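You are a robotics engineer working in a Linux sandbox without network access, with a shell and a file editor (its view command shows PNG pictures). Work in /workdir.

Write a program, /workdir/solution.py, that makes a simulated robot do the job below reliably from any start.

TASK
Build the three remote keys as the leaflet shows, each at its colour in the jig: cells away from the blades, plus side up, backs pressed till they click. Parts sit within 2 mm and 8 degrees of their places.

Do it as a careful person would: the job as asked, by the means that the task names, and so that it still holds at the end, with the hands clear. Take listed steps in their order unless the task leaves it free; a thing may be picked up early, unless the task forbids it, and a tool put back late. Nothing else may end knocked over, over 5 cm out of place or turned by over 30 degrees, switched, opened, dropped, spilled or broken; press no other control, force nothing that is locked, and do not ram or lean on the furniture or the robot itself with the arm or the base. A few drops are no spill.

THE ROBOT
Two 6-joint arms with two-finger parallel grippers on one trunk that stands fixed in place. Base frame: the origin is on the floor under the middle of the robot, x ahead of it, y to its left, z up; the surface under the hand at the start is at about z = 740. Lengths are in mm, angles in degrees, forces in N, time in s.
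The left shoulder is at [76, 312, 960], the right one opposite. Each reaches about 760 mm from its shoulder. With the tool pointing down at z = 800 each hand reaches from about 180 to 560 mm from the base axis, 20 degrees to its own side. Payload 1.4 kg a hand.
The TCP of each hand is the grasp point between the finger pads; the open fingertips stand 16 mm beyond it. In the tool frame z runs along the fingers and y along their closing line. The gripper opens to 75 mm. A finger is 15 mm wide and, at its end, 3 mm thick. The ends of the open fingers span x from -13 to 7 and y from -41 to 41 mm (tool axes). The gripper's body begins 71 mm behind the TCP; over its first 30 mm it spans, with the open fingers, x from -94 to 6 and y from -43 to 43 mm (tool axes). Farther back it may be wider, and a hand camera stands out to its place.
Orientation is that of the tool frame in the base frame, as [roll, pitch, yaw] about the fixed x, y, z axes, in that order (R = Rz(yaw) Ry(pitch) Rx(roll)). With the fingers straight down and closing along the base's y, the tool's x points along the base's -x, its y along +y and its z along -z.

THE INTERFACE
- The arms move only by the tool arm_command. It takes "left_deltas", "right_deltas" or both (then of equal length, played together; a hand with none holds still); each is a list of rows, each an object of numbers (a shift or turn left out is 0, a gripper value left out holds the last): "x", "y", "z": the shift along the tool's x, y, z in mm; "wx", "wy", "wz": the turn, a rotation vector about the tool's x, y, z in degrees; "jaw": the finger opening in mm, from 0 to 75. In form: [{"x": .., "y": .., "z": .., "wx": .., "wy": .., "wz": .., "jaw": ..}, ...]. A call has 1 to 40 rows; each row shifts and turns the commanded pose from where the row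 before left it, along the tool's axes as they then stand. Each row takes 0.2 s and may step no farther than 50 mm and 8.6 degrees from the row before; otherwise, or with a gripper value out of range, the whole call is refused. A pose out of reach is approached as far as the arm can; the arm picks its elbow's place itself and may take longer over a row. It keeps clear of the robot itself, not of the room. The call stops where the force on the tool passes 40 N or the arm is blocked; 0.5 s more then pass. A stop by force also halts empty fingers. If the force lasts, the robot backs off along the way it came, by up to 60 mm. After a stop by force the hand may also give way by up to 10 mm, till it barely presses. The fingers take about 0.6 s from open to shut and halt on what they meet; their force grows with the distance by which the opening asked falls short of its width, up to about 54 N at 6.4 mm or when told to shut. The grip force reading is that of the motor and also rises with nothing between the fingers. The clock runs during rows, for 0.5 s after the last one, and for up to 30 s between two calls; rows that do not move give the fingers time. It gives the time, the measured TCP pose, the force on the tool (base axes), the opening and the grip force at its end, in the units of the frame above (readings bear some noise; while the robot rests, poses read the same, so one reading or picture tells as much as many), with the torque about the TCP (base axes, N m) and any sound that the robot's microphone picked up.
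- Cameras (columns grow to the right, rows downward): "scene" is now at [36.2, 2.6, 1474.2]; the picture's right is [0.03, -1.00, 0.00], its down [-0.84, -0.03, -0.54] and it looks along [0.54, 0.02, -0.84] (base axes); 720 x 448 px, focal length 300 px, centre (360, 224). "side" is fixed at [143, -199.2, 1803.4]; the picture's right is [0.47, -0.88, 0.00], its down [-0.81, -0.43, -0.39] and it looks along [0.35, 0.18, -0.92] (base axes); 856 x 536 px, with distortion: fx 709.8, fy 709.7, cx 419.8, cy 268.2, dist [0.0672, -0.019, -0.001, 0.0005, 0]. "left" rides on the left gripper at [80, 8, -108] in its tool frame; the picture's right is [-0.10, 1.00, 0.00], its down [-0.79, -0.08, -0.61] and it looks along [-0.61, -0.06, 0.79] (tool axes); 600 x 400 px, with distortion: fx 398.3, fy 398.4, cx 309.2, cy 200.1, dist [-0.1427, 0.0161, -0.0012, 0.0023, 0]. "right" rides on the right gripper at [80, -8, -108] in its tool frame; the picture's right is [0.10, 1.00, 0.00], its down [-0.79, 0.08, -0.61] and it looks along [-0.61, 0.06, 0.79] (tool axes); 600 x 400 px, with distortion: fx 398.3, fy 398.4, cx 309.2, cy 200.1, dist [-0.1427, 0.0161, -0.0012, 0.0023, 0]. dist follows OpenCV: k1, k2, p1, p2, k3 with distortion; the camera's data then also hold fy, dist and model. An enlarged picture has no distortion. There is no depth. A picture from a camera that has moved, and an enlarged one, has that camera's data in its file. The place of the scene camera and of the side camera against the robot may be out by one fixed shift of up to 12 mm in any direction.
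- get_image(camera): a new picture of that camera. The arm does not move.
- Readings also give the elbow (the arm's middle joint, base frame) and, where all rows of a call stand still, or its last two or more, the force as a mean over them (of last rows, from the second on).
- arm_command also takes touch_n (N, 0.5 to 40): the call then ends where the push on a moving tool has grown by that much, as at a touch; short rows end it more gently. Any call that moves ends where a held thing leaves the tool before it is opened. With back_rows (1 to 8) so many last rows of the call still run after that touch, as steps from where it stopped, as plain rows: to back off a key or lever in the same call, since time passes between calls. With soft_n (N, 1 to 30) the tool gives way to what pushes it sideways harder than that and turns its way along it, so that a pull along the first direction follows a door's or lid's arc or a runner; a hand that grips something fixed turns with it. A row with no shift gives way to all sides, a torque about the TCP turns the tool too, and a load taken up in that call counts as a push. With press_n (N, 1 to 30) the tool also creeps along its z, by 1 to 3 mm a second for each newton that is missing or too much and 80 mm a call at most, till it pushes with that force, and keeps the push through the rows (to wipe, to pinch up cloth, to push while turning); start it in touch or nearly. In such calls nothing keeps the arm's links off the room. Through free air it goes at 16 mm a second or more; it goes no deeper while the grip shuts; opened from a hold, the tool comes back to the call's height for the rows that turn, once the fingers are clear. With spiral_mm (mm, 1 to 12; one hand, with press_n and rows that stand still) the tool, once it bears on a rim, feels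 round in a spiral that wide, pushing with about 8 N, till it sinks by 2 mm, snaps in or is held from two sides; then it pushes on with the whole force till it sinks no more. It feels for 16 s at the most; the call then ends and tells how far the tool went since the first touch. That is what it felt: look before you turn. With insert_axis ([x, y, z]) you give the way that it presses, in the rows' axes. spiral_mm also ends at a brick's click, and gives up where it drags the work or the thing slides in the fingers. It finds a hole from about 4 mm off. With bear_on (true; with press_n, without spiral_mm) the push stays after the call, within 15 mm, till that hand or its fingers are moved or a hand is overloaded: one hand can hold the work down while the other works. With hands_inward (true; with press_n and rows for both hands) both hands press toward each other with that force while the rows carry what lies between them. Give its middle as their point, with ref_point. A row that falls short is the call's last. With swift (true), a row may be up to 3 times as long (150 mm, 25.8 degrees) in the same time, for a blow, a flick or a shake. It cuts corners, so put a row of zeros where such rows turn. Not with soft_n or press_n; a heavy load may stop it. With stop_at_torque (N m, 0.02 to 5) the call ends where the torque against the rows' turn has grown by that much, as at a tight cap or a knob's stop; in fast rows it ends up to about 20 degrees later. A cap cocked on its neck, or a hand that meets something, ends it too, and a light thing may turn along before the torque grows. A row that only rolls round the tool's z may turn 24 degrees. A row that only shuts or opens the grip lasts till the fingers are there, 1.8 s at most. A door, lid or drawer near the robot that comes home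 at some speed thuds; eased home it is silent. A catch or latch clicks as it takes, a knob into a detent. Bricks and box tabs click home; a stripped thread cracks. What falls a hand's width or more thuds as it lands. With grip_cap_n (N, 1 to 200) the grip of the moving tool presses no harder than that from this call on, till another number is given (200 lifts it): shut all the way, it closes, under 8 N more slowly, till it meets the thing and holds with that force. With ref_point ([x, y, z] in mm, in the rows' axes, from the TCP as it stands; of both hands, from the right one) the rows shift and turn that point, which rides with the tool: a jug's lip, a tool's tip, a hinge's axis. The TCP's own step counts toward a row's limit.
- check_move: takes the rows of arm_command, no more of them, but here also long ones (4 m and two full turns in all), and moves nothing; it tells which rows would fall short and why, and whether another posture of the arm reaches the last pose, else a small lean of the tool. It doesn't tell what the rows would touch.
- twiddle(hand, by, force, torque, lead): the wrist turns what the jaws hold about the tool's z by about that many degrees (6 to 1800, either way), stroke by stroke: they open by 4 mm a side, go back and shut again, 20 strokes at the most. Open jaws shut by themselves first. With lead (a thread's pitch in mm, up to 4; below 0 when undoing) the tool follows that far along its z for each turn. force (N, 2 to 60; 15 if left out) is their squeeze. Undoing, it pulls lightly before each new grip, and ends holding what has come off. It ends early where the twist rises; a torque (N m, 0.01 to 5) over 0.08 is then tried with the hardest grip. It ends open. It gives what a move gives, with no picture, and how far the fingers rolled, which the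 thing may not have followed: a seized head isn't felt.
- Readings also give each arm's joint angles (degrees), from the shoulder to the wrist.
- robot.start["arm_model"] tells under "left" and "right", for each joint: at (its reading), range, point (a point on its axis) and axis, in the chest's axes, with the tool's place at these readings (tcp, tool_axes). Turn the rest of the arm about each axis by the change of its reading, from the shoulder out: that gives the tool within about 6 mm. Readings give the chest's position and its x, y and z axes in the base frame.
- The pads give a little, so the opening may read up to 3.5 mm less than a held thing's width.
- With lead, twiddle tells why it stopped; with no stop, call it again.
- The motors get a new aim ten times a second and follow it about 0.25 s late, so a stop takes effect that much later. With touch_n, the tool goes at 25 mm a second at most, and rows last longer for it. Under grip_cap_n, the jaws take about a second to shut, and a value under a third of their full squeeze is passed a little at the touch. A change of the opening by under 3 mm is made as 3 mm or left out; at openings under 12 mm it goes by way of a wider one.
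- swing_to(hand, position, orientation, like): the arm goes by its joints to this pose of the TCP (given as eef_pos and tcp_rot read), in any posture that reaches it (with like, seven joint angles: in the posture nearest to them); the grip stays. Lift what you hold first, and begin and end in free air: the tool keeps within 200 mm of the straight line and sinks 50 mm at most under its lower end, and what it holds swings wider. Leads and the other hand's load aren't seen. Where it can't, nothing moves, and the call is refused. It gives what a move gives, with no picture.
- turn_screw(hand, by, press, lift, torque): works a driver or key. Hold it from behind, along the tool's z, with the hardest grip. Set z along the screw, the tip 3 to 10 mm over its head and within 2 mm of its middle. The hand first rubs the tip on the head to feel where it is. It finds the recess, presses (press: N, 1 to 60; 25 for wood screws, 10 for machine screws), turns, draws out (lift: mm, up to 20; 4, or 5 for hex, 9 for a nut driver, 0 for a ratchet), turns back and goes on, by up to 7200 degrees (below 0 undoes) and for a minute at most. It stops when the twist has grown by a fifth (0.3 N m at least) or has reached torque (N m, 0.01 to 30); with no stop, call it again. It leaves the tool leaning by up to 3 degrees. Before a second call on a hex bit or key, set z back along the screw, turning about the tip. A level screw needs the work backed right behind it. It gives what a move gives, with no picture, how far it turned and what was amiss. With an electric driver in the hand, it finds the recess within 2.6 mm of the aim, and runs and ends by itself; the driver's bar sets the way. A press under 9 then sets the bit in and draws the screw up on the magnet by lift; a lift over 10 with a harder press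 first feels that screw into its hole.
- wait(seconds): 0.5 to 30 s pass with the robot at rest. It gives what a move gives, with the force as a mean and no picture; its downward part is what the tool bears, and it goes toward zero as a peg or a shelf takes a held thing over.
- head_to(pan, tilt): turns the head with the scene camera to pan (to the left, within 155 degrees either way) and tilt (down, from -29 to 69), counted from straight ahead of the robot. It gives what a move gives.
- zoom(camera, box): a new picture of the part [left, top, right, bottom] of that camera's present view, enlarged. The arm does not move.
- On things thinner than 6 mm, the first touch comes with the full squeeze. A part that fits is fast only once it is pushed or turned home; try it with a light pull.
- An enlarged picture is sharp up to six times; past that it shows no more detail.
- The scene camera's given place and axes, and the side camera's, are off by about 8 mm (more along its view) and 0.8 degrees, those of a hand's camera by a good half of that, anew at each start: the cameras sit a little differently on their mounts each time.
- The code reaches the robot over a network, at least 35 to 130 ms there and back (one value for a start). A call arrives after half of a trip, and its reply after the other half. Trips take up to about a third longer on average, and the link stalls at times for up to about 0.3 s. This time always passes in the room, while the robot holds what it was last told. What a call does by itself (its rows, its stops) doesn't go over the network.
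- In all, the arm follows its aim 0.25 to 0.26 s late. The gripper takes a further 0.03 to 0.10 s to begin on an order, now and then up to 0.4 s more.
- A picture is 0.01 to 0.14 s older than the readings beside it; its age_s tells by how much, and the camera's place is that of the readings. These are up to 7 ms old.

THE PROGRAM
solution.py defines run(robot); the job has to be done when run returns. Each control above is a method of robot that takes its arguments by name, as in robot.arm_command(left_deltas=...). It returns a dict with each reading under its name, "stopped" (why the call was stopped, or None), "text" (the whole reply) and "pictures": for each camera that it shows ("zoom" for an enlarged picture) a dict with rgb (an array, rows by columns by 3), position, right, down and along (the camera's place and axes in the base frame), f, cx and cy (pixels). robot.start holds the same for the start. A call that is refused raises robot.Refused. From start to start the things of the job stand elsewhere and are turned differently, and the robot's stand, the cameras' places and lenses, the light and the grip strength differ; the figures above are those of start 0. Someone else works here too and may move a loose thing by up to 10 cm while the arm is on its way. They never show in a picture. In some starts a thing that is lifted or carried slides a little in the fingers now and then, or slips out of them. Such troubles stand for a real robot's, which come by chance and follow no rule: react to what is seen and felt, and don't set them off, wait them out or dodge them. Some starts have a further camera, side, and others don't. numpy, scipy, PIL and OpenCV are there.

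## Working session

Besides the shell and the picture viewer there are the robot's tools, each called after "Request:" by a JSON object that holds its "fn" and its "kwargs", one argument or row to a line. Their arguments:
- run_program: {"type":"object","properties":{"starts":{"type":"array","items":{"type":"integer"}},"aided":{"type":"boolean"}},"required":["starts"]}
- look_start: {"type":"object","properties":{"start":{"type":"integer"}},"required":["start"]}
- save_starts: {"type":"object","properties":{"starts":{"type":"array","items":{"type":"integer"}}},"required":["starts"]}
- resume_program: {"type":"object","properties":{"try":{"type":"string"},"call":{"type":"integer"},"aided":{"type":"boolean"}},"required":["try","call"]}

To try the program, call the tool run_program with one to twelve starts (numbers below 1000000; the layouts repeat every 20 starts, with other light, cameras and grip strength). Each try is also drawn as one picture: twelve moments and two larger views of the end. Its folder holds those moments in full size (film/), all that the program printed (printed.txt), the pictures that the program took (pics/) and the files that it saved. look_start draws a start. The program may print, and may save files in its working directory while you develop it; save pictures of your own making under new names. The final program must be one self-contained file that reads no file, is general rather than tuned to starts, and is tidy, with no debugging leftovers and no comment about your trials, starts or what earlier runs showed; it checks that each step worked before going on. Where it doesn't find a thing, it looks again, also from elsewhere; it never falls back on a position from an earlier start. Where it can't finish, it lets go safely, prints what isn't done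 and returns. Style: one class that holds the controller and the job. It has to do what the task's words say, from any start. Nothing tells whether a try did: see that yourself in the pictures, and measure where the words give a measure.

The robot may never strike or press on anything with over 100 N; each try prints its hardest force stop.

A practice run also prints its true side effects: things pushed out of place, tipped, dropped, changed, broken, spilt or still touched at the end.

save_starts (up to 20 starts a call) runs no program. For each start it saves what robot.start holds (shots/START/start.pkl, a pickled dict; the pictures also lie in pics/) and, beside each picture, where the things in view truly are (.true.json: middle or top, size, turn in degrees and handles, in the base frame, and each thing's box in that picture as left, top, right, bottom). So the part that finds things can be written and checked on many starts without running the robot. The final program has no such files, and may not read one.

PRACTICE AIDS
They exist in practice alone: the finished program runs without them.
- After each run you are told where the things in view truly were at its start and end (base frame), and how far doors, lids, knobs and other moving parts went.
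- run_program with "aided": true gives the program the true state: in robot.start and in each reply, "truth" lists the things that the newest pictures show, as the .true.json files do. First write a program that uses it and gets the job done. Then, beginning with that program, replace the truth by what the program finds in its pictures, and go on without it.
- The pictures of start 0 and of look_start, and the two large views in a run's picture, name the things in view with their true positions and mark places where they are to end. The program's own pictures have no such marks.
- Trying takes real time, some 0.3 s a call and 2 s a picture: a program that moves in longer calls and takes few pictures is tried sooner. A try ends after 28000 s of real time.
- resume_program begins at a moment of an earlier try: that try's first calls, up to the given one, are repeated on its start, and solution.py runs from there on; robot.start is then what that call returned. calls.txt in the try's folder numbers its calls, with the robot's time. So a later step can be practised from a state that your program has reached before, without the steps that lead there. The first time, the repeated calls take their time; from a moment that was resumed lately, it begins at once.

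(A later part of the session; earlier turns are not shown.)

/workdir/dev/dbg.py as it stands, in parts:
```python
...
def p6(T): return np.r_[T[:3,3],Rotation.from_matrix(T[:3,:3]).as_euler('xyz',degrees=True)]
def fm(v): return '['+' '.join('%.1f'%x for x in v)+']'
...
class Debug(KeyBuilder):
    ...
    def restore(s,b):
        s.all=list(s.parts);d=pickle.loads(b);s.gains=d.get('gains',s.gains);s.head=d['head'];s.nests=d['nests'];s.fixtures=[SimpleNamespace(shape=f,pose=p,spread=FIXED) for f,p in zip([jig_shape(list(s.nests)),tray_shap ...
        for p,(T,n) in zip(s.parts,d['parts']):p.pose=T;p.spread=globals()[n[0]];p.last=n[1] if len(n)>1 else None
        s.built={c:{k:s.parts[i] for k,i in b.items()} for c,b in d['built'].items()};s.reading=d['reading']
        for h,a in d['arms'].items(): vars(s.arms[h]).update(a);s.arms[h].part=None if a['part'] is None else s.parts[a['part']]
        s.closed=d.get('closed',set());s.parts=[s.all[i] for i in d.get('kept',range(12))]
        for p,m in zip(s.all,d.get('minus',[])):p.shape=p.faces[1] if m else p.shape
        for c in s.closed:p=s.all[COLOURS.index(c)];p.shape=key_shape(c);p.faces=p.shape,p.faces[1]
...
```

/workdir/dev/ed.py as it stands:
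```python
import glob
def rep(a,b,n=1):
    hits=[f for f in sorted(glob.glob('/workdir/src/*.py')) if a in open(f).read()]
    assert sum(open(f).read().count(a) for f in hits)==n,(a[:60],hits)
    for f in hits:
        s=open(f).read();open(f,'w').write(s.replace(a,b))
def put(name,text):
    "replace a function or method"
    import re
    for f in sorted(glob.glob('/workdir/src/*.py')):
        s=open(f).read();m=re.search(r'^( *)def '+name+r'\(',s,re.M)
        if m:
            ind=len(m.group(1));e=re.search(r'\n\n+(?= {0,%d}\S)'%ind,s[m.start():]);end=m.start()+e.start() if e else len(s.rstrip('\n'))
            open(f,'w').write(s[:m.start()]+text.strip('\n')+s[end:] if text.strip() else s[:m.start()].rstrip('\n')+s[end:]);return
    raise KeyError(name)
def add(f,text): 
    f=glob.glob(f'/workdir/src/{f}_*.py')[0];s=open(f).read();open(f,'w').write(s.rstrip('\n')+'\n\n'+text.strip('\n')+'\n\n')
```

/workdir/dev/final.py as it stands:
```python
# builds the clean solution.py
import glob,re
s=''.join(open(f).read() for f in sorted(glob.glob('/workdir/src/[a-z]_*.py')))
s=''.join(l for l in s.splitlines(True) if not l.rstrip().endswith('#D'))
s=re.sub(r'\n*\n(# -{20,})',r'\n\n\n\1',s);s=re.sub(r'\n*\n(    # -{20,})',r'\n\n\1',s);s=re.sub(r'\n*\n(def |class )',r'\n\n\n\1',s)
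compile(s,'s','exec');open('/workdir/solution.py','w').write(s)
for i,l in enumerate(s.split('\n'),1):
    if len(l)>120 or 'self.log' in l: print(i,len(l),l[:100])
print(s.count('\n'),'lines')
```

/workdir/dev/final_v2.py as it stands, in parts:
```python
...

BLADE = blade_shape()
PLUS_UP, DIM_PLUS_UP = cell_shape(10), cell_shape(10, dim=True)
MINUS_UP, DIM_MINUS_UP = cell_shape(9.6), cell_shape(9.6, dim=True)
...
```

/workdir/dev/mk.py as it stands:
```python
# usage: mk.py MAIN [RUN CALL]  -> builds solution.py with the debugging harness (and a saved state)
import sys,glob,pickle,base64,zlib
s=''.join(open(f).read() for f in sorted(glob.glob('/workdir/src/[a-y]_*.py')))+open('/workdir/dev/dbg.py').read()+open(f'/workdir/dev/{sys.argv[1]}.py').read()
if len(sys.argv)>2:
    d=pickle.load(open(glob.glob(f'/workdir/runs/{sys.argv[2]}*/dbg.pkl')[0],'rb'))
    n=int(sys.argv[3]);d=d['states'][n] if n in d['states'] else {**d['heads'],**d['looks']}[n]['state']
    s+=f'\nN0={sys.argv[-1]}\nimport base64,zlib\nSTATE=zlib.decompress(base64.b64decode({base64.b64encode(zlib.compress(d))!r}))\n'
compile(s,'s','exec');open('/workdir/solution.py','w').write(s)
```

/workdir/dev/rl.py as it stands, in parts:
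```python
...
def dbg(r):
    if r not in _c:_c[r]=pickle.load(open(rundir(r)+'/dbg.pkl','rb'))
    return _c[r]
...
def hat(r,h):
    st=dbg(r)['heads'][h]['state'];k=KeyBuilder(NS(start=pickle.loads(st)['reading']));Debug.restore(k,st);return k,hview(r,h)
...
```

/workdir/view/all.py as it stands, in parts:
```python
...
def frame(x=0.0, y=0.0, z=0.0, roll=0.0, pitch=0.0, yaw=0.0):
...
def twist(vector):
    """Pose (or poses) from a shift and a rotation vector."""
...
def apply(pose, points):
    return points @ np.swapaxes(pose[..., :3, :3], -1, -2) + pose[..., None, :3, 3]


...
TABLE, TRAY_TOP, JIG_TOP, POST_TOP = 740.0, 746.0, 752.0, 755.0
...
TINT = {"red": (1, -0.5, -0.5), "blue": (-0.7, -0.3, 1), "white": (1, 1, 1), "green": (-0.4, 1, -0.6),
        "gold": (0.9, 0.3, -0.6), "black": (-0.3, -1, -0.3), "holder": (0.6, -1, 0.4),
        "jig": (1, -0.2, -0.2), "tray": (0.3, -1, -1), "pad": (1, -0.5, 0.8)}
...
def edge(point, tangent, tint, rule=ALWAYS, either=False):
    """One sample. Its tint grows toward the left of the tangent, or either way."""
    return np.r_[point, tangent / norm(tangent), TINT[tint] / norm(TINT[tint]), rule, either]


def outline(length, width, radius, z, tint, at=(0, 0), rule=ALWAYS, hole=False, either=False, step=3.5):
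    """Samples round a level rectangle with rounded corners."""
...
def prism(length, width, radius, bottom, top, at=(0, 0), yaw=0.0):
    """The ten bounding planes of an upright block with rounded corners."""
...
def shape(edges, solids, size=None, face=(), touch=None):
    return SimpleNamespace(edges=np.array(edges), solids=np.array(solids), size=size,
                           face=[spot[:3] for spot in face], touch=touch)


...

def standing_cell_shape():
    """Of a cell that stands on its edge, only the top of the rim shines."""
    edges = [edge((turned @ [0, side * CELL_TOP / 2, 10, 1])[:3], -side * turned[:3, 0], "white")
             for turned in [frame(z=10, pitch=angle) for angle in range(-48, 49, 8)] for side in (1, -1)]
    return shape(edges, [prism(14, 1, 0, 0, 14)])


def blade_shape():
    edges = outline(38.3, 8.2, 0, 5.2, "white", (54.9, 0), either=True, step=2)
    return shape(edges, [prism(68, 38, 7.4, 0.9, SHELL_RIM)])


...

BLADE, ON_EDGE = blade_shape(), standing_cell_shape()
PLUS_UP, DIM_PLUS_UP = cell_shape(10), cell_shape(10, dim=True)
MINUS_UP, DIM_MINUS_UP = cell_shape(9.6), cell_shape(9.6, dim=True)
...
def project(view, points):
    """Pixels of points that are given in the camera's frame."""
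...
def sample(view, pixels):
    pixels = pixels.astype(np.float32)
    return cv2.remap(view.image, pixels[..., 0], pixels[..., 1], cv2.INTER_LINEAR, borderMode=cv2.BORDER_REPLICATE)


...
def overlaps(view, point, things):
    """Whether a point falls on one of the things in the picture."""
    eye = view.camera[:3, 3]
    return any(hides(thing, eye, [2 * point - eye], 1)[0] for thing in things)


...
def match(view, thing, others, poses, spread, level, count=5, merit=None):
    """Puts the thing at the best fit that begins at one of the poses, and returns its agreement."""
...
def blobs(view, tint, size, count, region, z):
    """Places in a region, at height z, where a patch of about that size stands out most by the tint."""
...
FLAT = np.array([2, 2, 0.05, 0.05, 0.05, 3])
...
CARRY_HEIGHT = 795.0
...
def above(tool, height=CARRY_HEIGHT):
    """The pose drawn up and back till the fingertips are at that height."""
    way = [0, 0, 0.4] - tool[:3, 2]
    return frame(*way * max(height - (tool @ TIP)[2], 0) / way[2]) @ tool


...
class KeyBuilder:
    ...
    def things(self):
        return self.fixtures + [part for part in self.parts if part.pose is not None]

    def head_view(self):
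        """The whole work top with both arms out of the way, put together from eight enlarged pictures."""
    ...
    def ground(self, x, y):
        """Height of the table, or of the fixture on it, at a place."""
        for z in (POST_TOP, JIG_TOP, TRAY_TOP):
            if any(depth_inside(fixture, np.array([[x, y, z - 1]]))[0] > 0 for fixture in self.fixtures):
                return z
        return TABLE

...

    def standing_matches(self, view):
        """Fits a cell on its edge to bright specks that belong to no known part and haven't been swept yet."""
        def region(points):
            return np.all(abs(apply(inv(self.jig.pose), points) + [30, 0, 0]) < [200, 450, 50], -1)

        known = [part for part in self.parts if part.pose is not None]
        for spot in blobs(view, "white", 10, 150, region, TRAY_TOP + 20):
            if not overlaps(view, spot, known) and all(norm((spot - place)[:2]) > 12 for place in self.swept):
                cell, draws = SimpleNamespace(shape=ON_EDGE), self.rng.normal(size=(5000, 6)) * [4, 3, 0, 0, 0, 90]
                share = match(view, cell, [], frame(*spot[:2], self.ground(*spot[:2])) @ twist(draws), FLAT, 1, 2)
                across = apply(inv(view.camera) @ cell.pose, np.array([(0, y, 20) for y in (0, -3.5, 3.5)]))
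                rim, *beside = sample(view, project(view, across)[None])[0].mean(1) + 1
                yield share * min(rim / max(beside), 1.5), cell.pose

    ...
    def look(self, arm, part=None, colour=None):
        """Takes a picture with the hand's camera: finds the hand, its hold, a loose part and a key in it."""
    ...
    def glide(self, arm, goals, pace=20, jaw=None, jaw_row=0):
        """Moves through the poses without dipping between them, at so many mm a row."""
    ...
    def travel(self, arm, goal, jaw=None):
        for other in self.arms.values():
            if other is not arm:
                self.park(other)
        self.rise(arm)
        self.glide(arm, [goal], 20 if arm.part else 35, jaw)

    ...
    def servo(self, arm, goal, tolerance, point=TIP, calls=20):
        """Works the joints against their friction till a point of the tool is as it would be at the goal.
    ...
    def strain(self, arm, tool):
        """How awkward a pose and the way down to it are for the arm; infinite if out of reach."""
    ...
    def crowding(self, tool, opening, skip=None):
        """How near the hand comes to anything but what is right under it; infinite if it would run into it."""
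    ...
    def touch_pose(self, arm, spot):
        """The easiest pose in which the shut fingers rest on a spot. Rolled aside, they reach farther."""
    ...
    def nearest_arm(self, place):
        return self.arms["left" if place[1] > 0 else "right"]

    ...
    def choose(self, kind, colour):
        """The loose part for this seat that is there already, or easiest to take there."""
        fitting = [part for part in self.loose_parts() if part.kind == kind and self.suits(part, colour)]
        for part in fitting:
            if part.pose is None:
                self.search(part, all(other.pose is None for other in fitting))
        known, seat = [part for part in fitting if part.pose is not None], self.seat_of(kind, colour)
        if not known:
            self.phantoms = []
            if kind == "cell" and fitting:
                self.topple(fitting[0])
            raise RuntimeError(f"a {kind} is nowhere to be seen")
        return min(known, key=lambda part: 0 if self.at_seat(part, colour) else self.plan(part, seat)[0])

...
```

View /workdir/view/a.png

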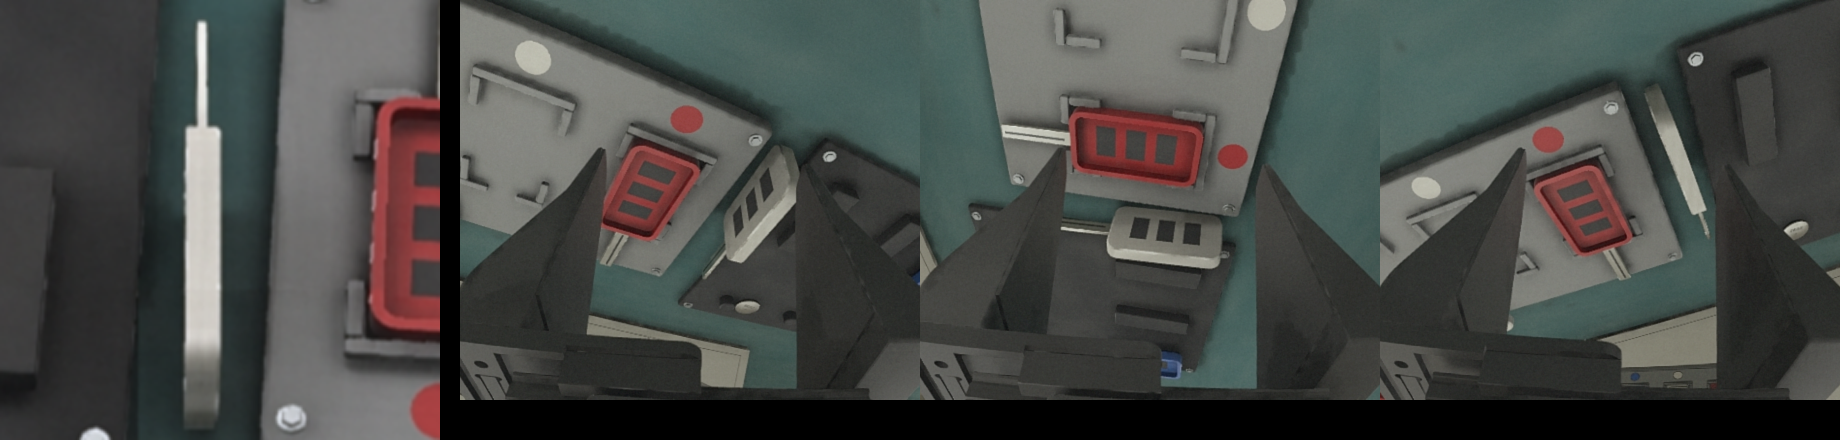

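```bash
cd /workdir/dev; export OMP_NUM_THREADS=1; python3 - <<'E'
from ed import *
put('standing_cell_shape','''
def standing_shape(part):
    """A part that stands on its edge shows the top of its rim."""
    length, width, radius, thickness = part.shape.size
    edges = [edge((x, side * min(thickness, 7) / 2, z + width / 2), side * np.array([along, 0, up]), part.tint)
             for x, z, _, along, up, *_ in outline(length, width, radius, 0, part.tint, step=1.4)
             for side in (1, -1) if z > width / 2 - 3.5]
    return shape(edges, [prism(length - 6, 1, 0, 0, width - 6)])
''')
rep('BLADE, ON_EDGE = blade_shape(), standing_cell_shape()\n','BLADE = blade_shape()\n')
put('standing_matches','''
    def standing_matches(self, view, part):
        """Fits the part, on its edge, to specks of its colour that belong to no known part and weren't swept yet."""
        def region(points):
            return np.all(abs(apply(inv(self.jig.pose), points) + [30, 0, 0]) < [200, 450, 50], -1)

        length, height, _, thickness = part.shape.size
        trial, known = SimpleNamespace(shape=standing_shape(part)), self.things()[len(self.fixtures):]
        across = np.array([(0, y * thickness, height) for y in (0, -1.1, 1.1)])
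        turns = twist(np.outer(self.rng.uniform(-90, 90, 8000), np.eye(6)[5]))
        draws = turns @ twist(self.rng.normal(size=(8000, 6)) * [length / 5, 3.5, 0, 0, 0, 0])
        for spot in blobs(view, part.tint, 3 * thickness, 150, region, TRAY_TOP + height):
            if not overlaps(view, spot, known) and all(norm((spot - place)[:2]) > 12 for place in self.swept):
                share = match(view, trial, [], frame(*spot[:2], self.ground(*spot[:2])) @ draws, FLAT, 1, 2)
                pixels = project(view, apply(inv(view.camera) @ trial.pose, across))
                rim, *beside = sample(view, pixels[None])[0] @ TINT[part.tint] / norm(TINT[part.tint])
                yield share * min(1 + (rim - max(beside)) / 200, 1.5), trial.pose
''')
put('topple','''
    def topple(self, part):
        """Sweeps the shut fingers across what looks most like a lost part that stands on its edge."""
        matches = self.standing_matches(self.head_view(), part)
        share, pose = max(matches, key=lambda found: found[0], default=(0, None))
        if share > 0.7:
            arm, height = self.nearest_arm(pose[:3, 3]), part.shape.size[1] - 4
            self.swept.append(pose[:3, 3])
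            sweeps = [[self.touch_pose(arm, pose @ [0, side * y, height, 1]) for y in (-22, -5, 12)]
                      for side in (1, -1)]
            costs = [sum(self.strain(arm, tool) + self.crowding(frame(z=-5) @ tool, 0) for tool in sweep)
                     for sweep in sweeps]
            if min(costs) < np.inf:
                start, _, end = sweeps[np.argmin(costs)]
                self.travel(arm, above(start, CARRY_HEIGHT + 15), 0)
                self.look(arm)
                self.servo(arm, start, [2, 2, 1.5, 3, 3, 5], calls=8)
                self.glide(arm, [end], 6)
                part.last = (pose @ [0, 0, part.shape.size[3], 1])[:3]
''')
rep('''            if kind == "cell" and fitting:
''','''            if fitting:
''')
E
cat > se.py <<'E'
from rl import *
cases=[('034_start41',140,(369,-1),11),('034_start45',326,(345,8),11),('035_start42',484,(563,227),11),('056_start157',693,(549,88),11),('056_start157',445,(549,88),11),('067_start202',271,(501,166),11),('069_start230',172,(514,-18),1),('069_start230',172,None,2),('069_start230',172,None,3),('069_start230',172,None,6),('068_start212',0,None,7),('068_start212',0,None,11),('068_start213',0,None,11)]
for r,n,xy,i in cases:
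    D=dbg(r);n=min(D['heads'],key=lambda m:abs(m-n)) if n else sorted(D['heads'])[-2];k,v=hat(r,n);Debug.restore(k,D['states'][n]);v.camera=k.head
    t=time.time();R=sorted(k.standing_matches(v,k.all[i]),key=lambda a:-a[0]);print(r,xy,i,len(R),'%.1fs'%(time.time()-t),*['%.2f '%s+fm(p6(T)[[0,1,2]]) for s,T in R[:3]])
E
python3 se.py
```

```text
034_start41 (369, -1) 11 97 7.4s 1.21 [352.5 4.8 740.0] 0.60 [543.2 95.9 752.0] 0.55 [508.9 -68.9 752.0]
034_start45 (345, 8) 11 94 7.1s 1.11 [336.1 18.0 740.0] 0.66 [505.6 48.7 752.0] 0.64 [568.9 -188.5 746.0]
035_start42 (563, 227) 11 117 9.2s 1.38 [574.9 209.9 746.0] 1.25 [465.9 22.6 755.0] 0.88 [455.7 -84.7 752.0]
056_start157 (549, 88) 11 115 8.7s 0.88 [469.5 -4.8 752.0] 0.80 [547.4 77.5 752.0] 0.72 [473.3 -77.9 752.0]
056_start157 (549, 88) 11 112 8.2s 0.86 [469.7 -4.8 752.0] 0.79 [473.3 -78.0 752.0] 0.75 [437.1 80.5 740.0]
067_start202 (501, 166) 11 119 8.6s 1.33 [503.7 163.3 746.0] 0.79 [490.9 159.0 755.0] 0.65 [548.1 -126.2 752.0]
069_start230 (514, -18) 1 84 12.2s 0.75 [504.2 -15.7 740.0] 0.67 [505.0 -14.7 740.0] 0.62 [573.2 -73.2 752.0]
069_start230 None 2 46 6.6s 0.47 [683.5 -326.2 740.0] 0.46 [724.7 95.9 740.0] 0.46 [429.4 -562.0 740.0]
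069_start230 None 3 17 2.6s 0.48 [562.4 -411.5 746.0] 0.45 [514.2 -96.0 752.0] 0.43 [511.4 -51.7 752.0]
069_start230 None 6 29 4.4s 0.58 [513.1 175.5 746.0] 0.56 [531.6 174.2 746.0] 0.49 [371.4 -552.9 740.0]
068_start212 None 7 69 10.1s 0.79 [623.6 -193.0 740.0] 0.70 [623.6 -150.5 740.0] 0.67 [623.5 -117.1 740.0]
068_start212 None 11 120 9.0s 0.71 [508.6 -160.6 752.0] 0.70 [462.4 -160.2 752.0] 0.63 [555.4 -214.5 752.0]
068_start213 None 11 122 9.1s 0.99 [513.3 -56.4 752.0] 0.75 [455.2 -119.9 752.0] 0.61 [550.3 -171.9 752.0]
```

```bash
cd /workdir/dev; export OMP_NUM_THREADS=1; python3 - <<'E'
from ed import *
rep('''    edges = [edge((x, side * min(thickness, 7) / 2, z + width / 2)''','''    thickness -= 2.4 * (part.kind == "back")
    edges = [edge((x, side * thickness / 2, z + width / 2)''')
E
python3 se.py | grep -E "start230|None 7"; cd ..; python3 dev/mk.py m2 069_start230 130 130
```

```text
069_start230 (514, -18) 1 84 13.1s 1.44 [505.1 -15.2 740.0] 1.43 [505.0 -15.2 740.0] 0.87 [680.8 3.1 740.0]
069_start230 None 2 46 7.3s 0.47 [730.5 96.7 740.0] 0.47 [683.3 -326.6 740.0] 0.45 [416.8 -606.4 740.0]
069_start230 None 3 17 2.8s 0.48 [562.4 -411.5 746.0] 0.45 [514.2 -96.0 752.0] 0.43 [511.4 -51.7 752.0]
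069_start230 None 6 29 4.7s 0.59 [512.9 175.7 746.0] 0.56 [531.6 174.4 746.0] 0.49 [371.3 -553.1 740.0]
068_start212 None 7 69 10.8s 0.59 [623.7 -192.9 740.0] 0.58 [678.4 -237.9 740.0] 0.55 [453.3 3.7 740.0]
```

Request:
{"fn": "resume_program", "kwargs": {
  "try": "069_start230",
  "call": 130,
  "aided": true
}}

```text
start 230: the program ran to its end; ended at 1201 s after 1018 calls; force stops 0; side effects: none; picture: runs/070_start230/film.png
truly, at the start (base frame, mm): key shell middle [541.0, 91.0, 759.0], turned -90.0 degrees; circuit board middle [495.0, -332.0, 759.0], turned -94.0 degrees; coin cell middle [639.0, 149.0, 757.0], turned -94.0 degrees; key shell middle [523.0, 33.0, 759.0], turned -96.0 degrees; circuit board middle [491.0, -396.0, 759.0], turned -94.0 degrees; coin cell middle [634.0, 103.0, 748.0], turned -85.0 degrees; key shell middle [549.0, 155.0, 759.0], turned -88.0 degrees; circuit board middle [493.0, -455.0, 759.0], turned -90.0 degrees; coin cell middle [633.0, 42.0, 748.0], turned -99.0 degrees; key back middle [708.0, -447.0, 744.0], turned 17.0 degrees; key back middle [600.0, -216.0, 756.0], turned 7.0 degrees; key back middle [581.0, -402.0, 754.0], turned -94.0 degrees
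truly, at the end (base frame, mm): key shell middle [551.0, -80.0, 756.0], turned -94.0 degrees; circuit board middle [521.0, -228.0, 759.0], turned -94.0 degrees; coin cell middle [516.0, -78.0, 760.0], turned -119.0 degrees; key shell middle [546.0, -155.0, 756.0], turned -94.0 degrees; circuit board middle [526.0, -153.0, 759.0], turned -94.0 degrees; coin cell middle [511.0, -151.0, 760.0], turned -70.0 degrees; key shell middle [541.0, -230.0, 756.0], turned -94.0 degrees; circuit board middle [531.0, -79.0, 759.0], turned -94.0 degrees; coin cell middle [506.0, -227.0, 760.0], turned -121.0 degrees; key back middle [531.0, -79.0, 763.0], turned 86.0 degrees; key back middle [526.0, -154.0, 763.0], turned 86.0 degrees; key back middle [521.0, -228.0, 763.0], turned -94.0 degrees
fit_part: a shell is nowhere to be seen
fit_part: the red back has come off again
```

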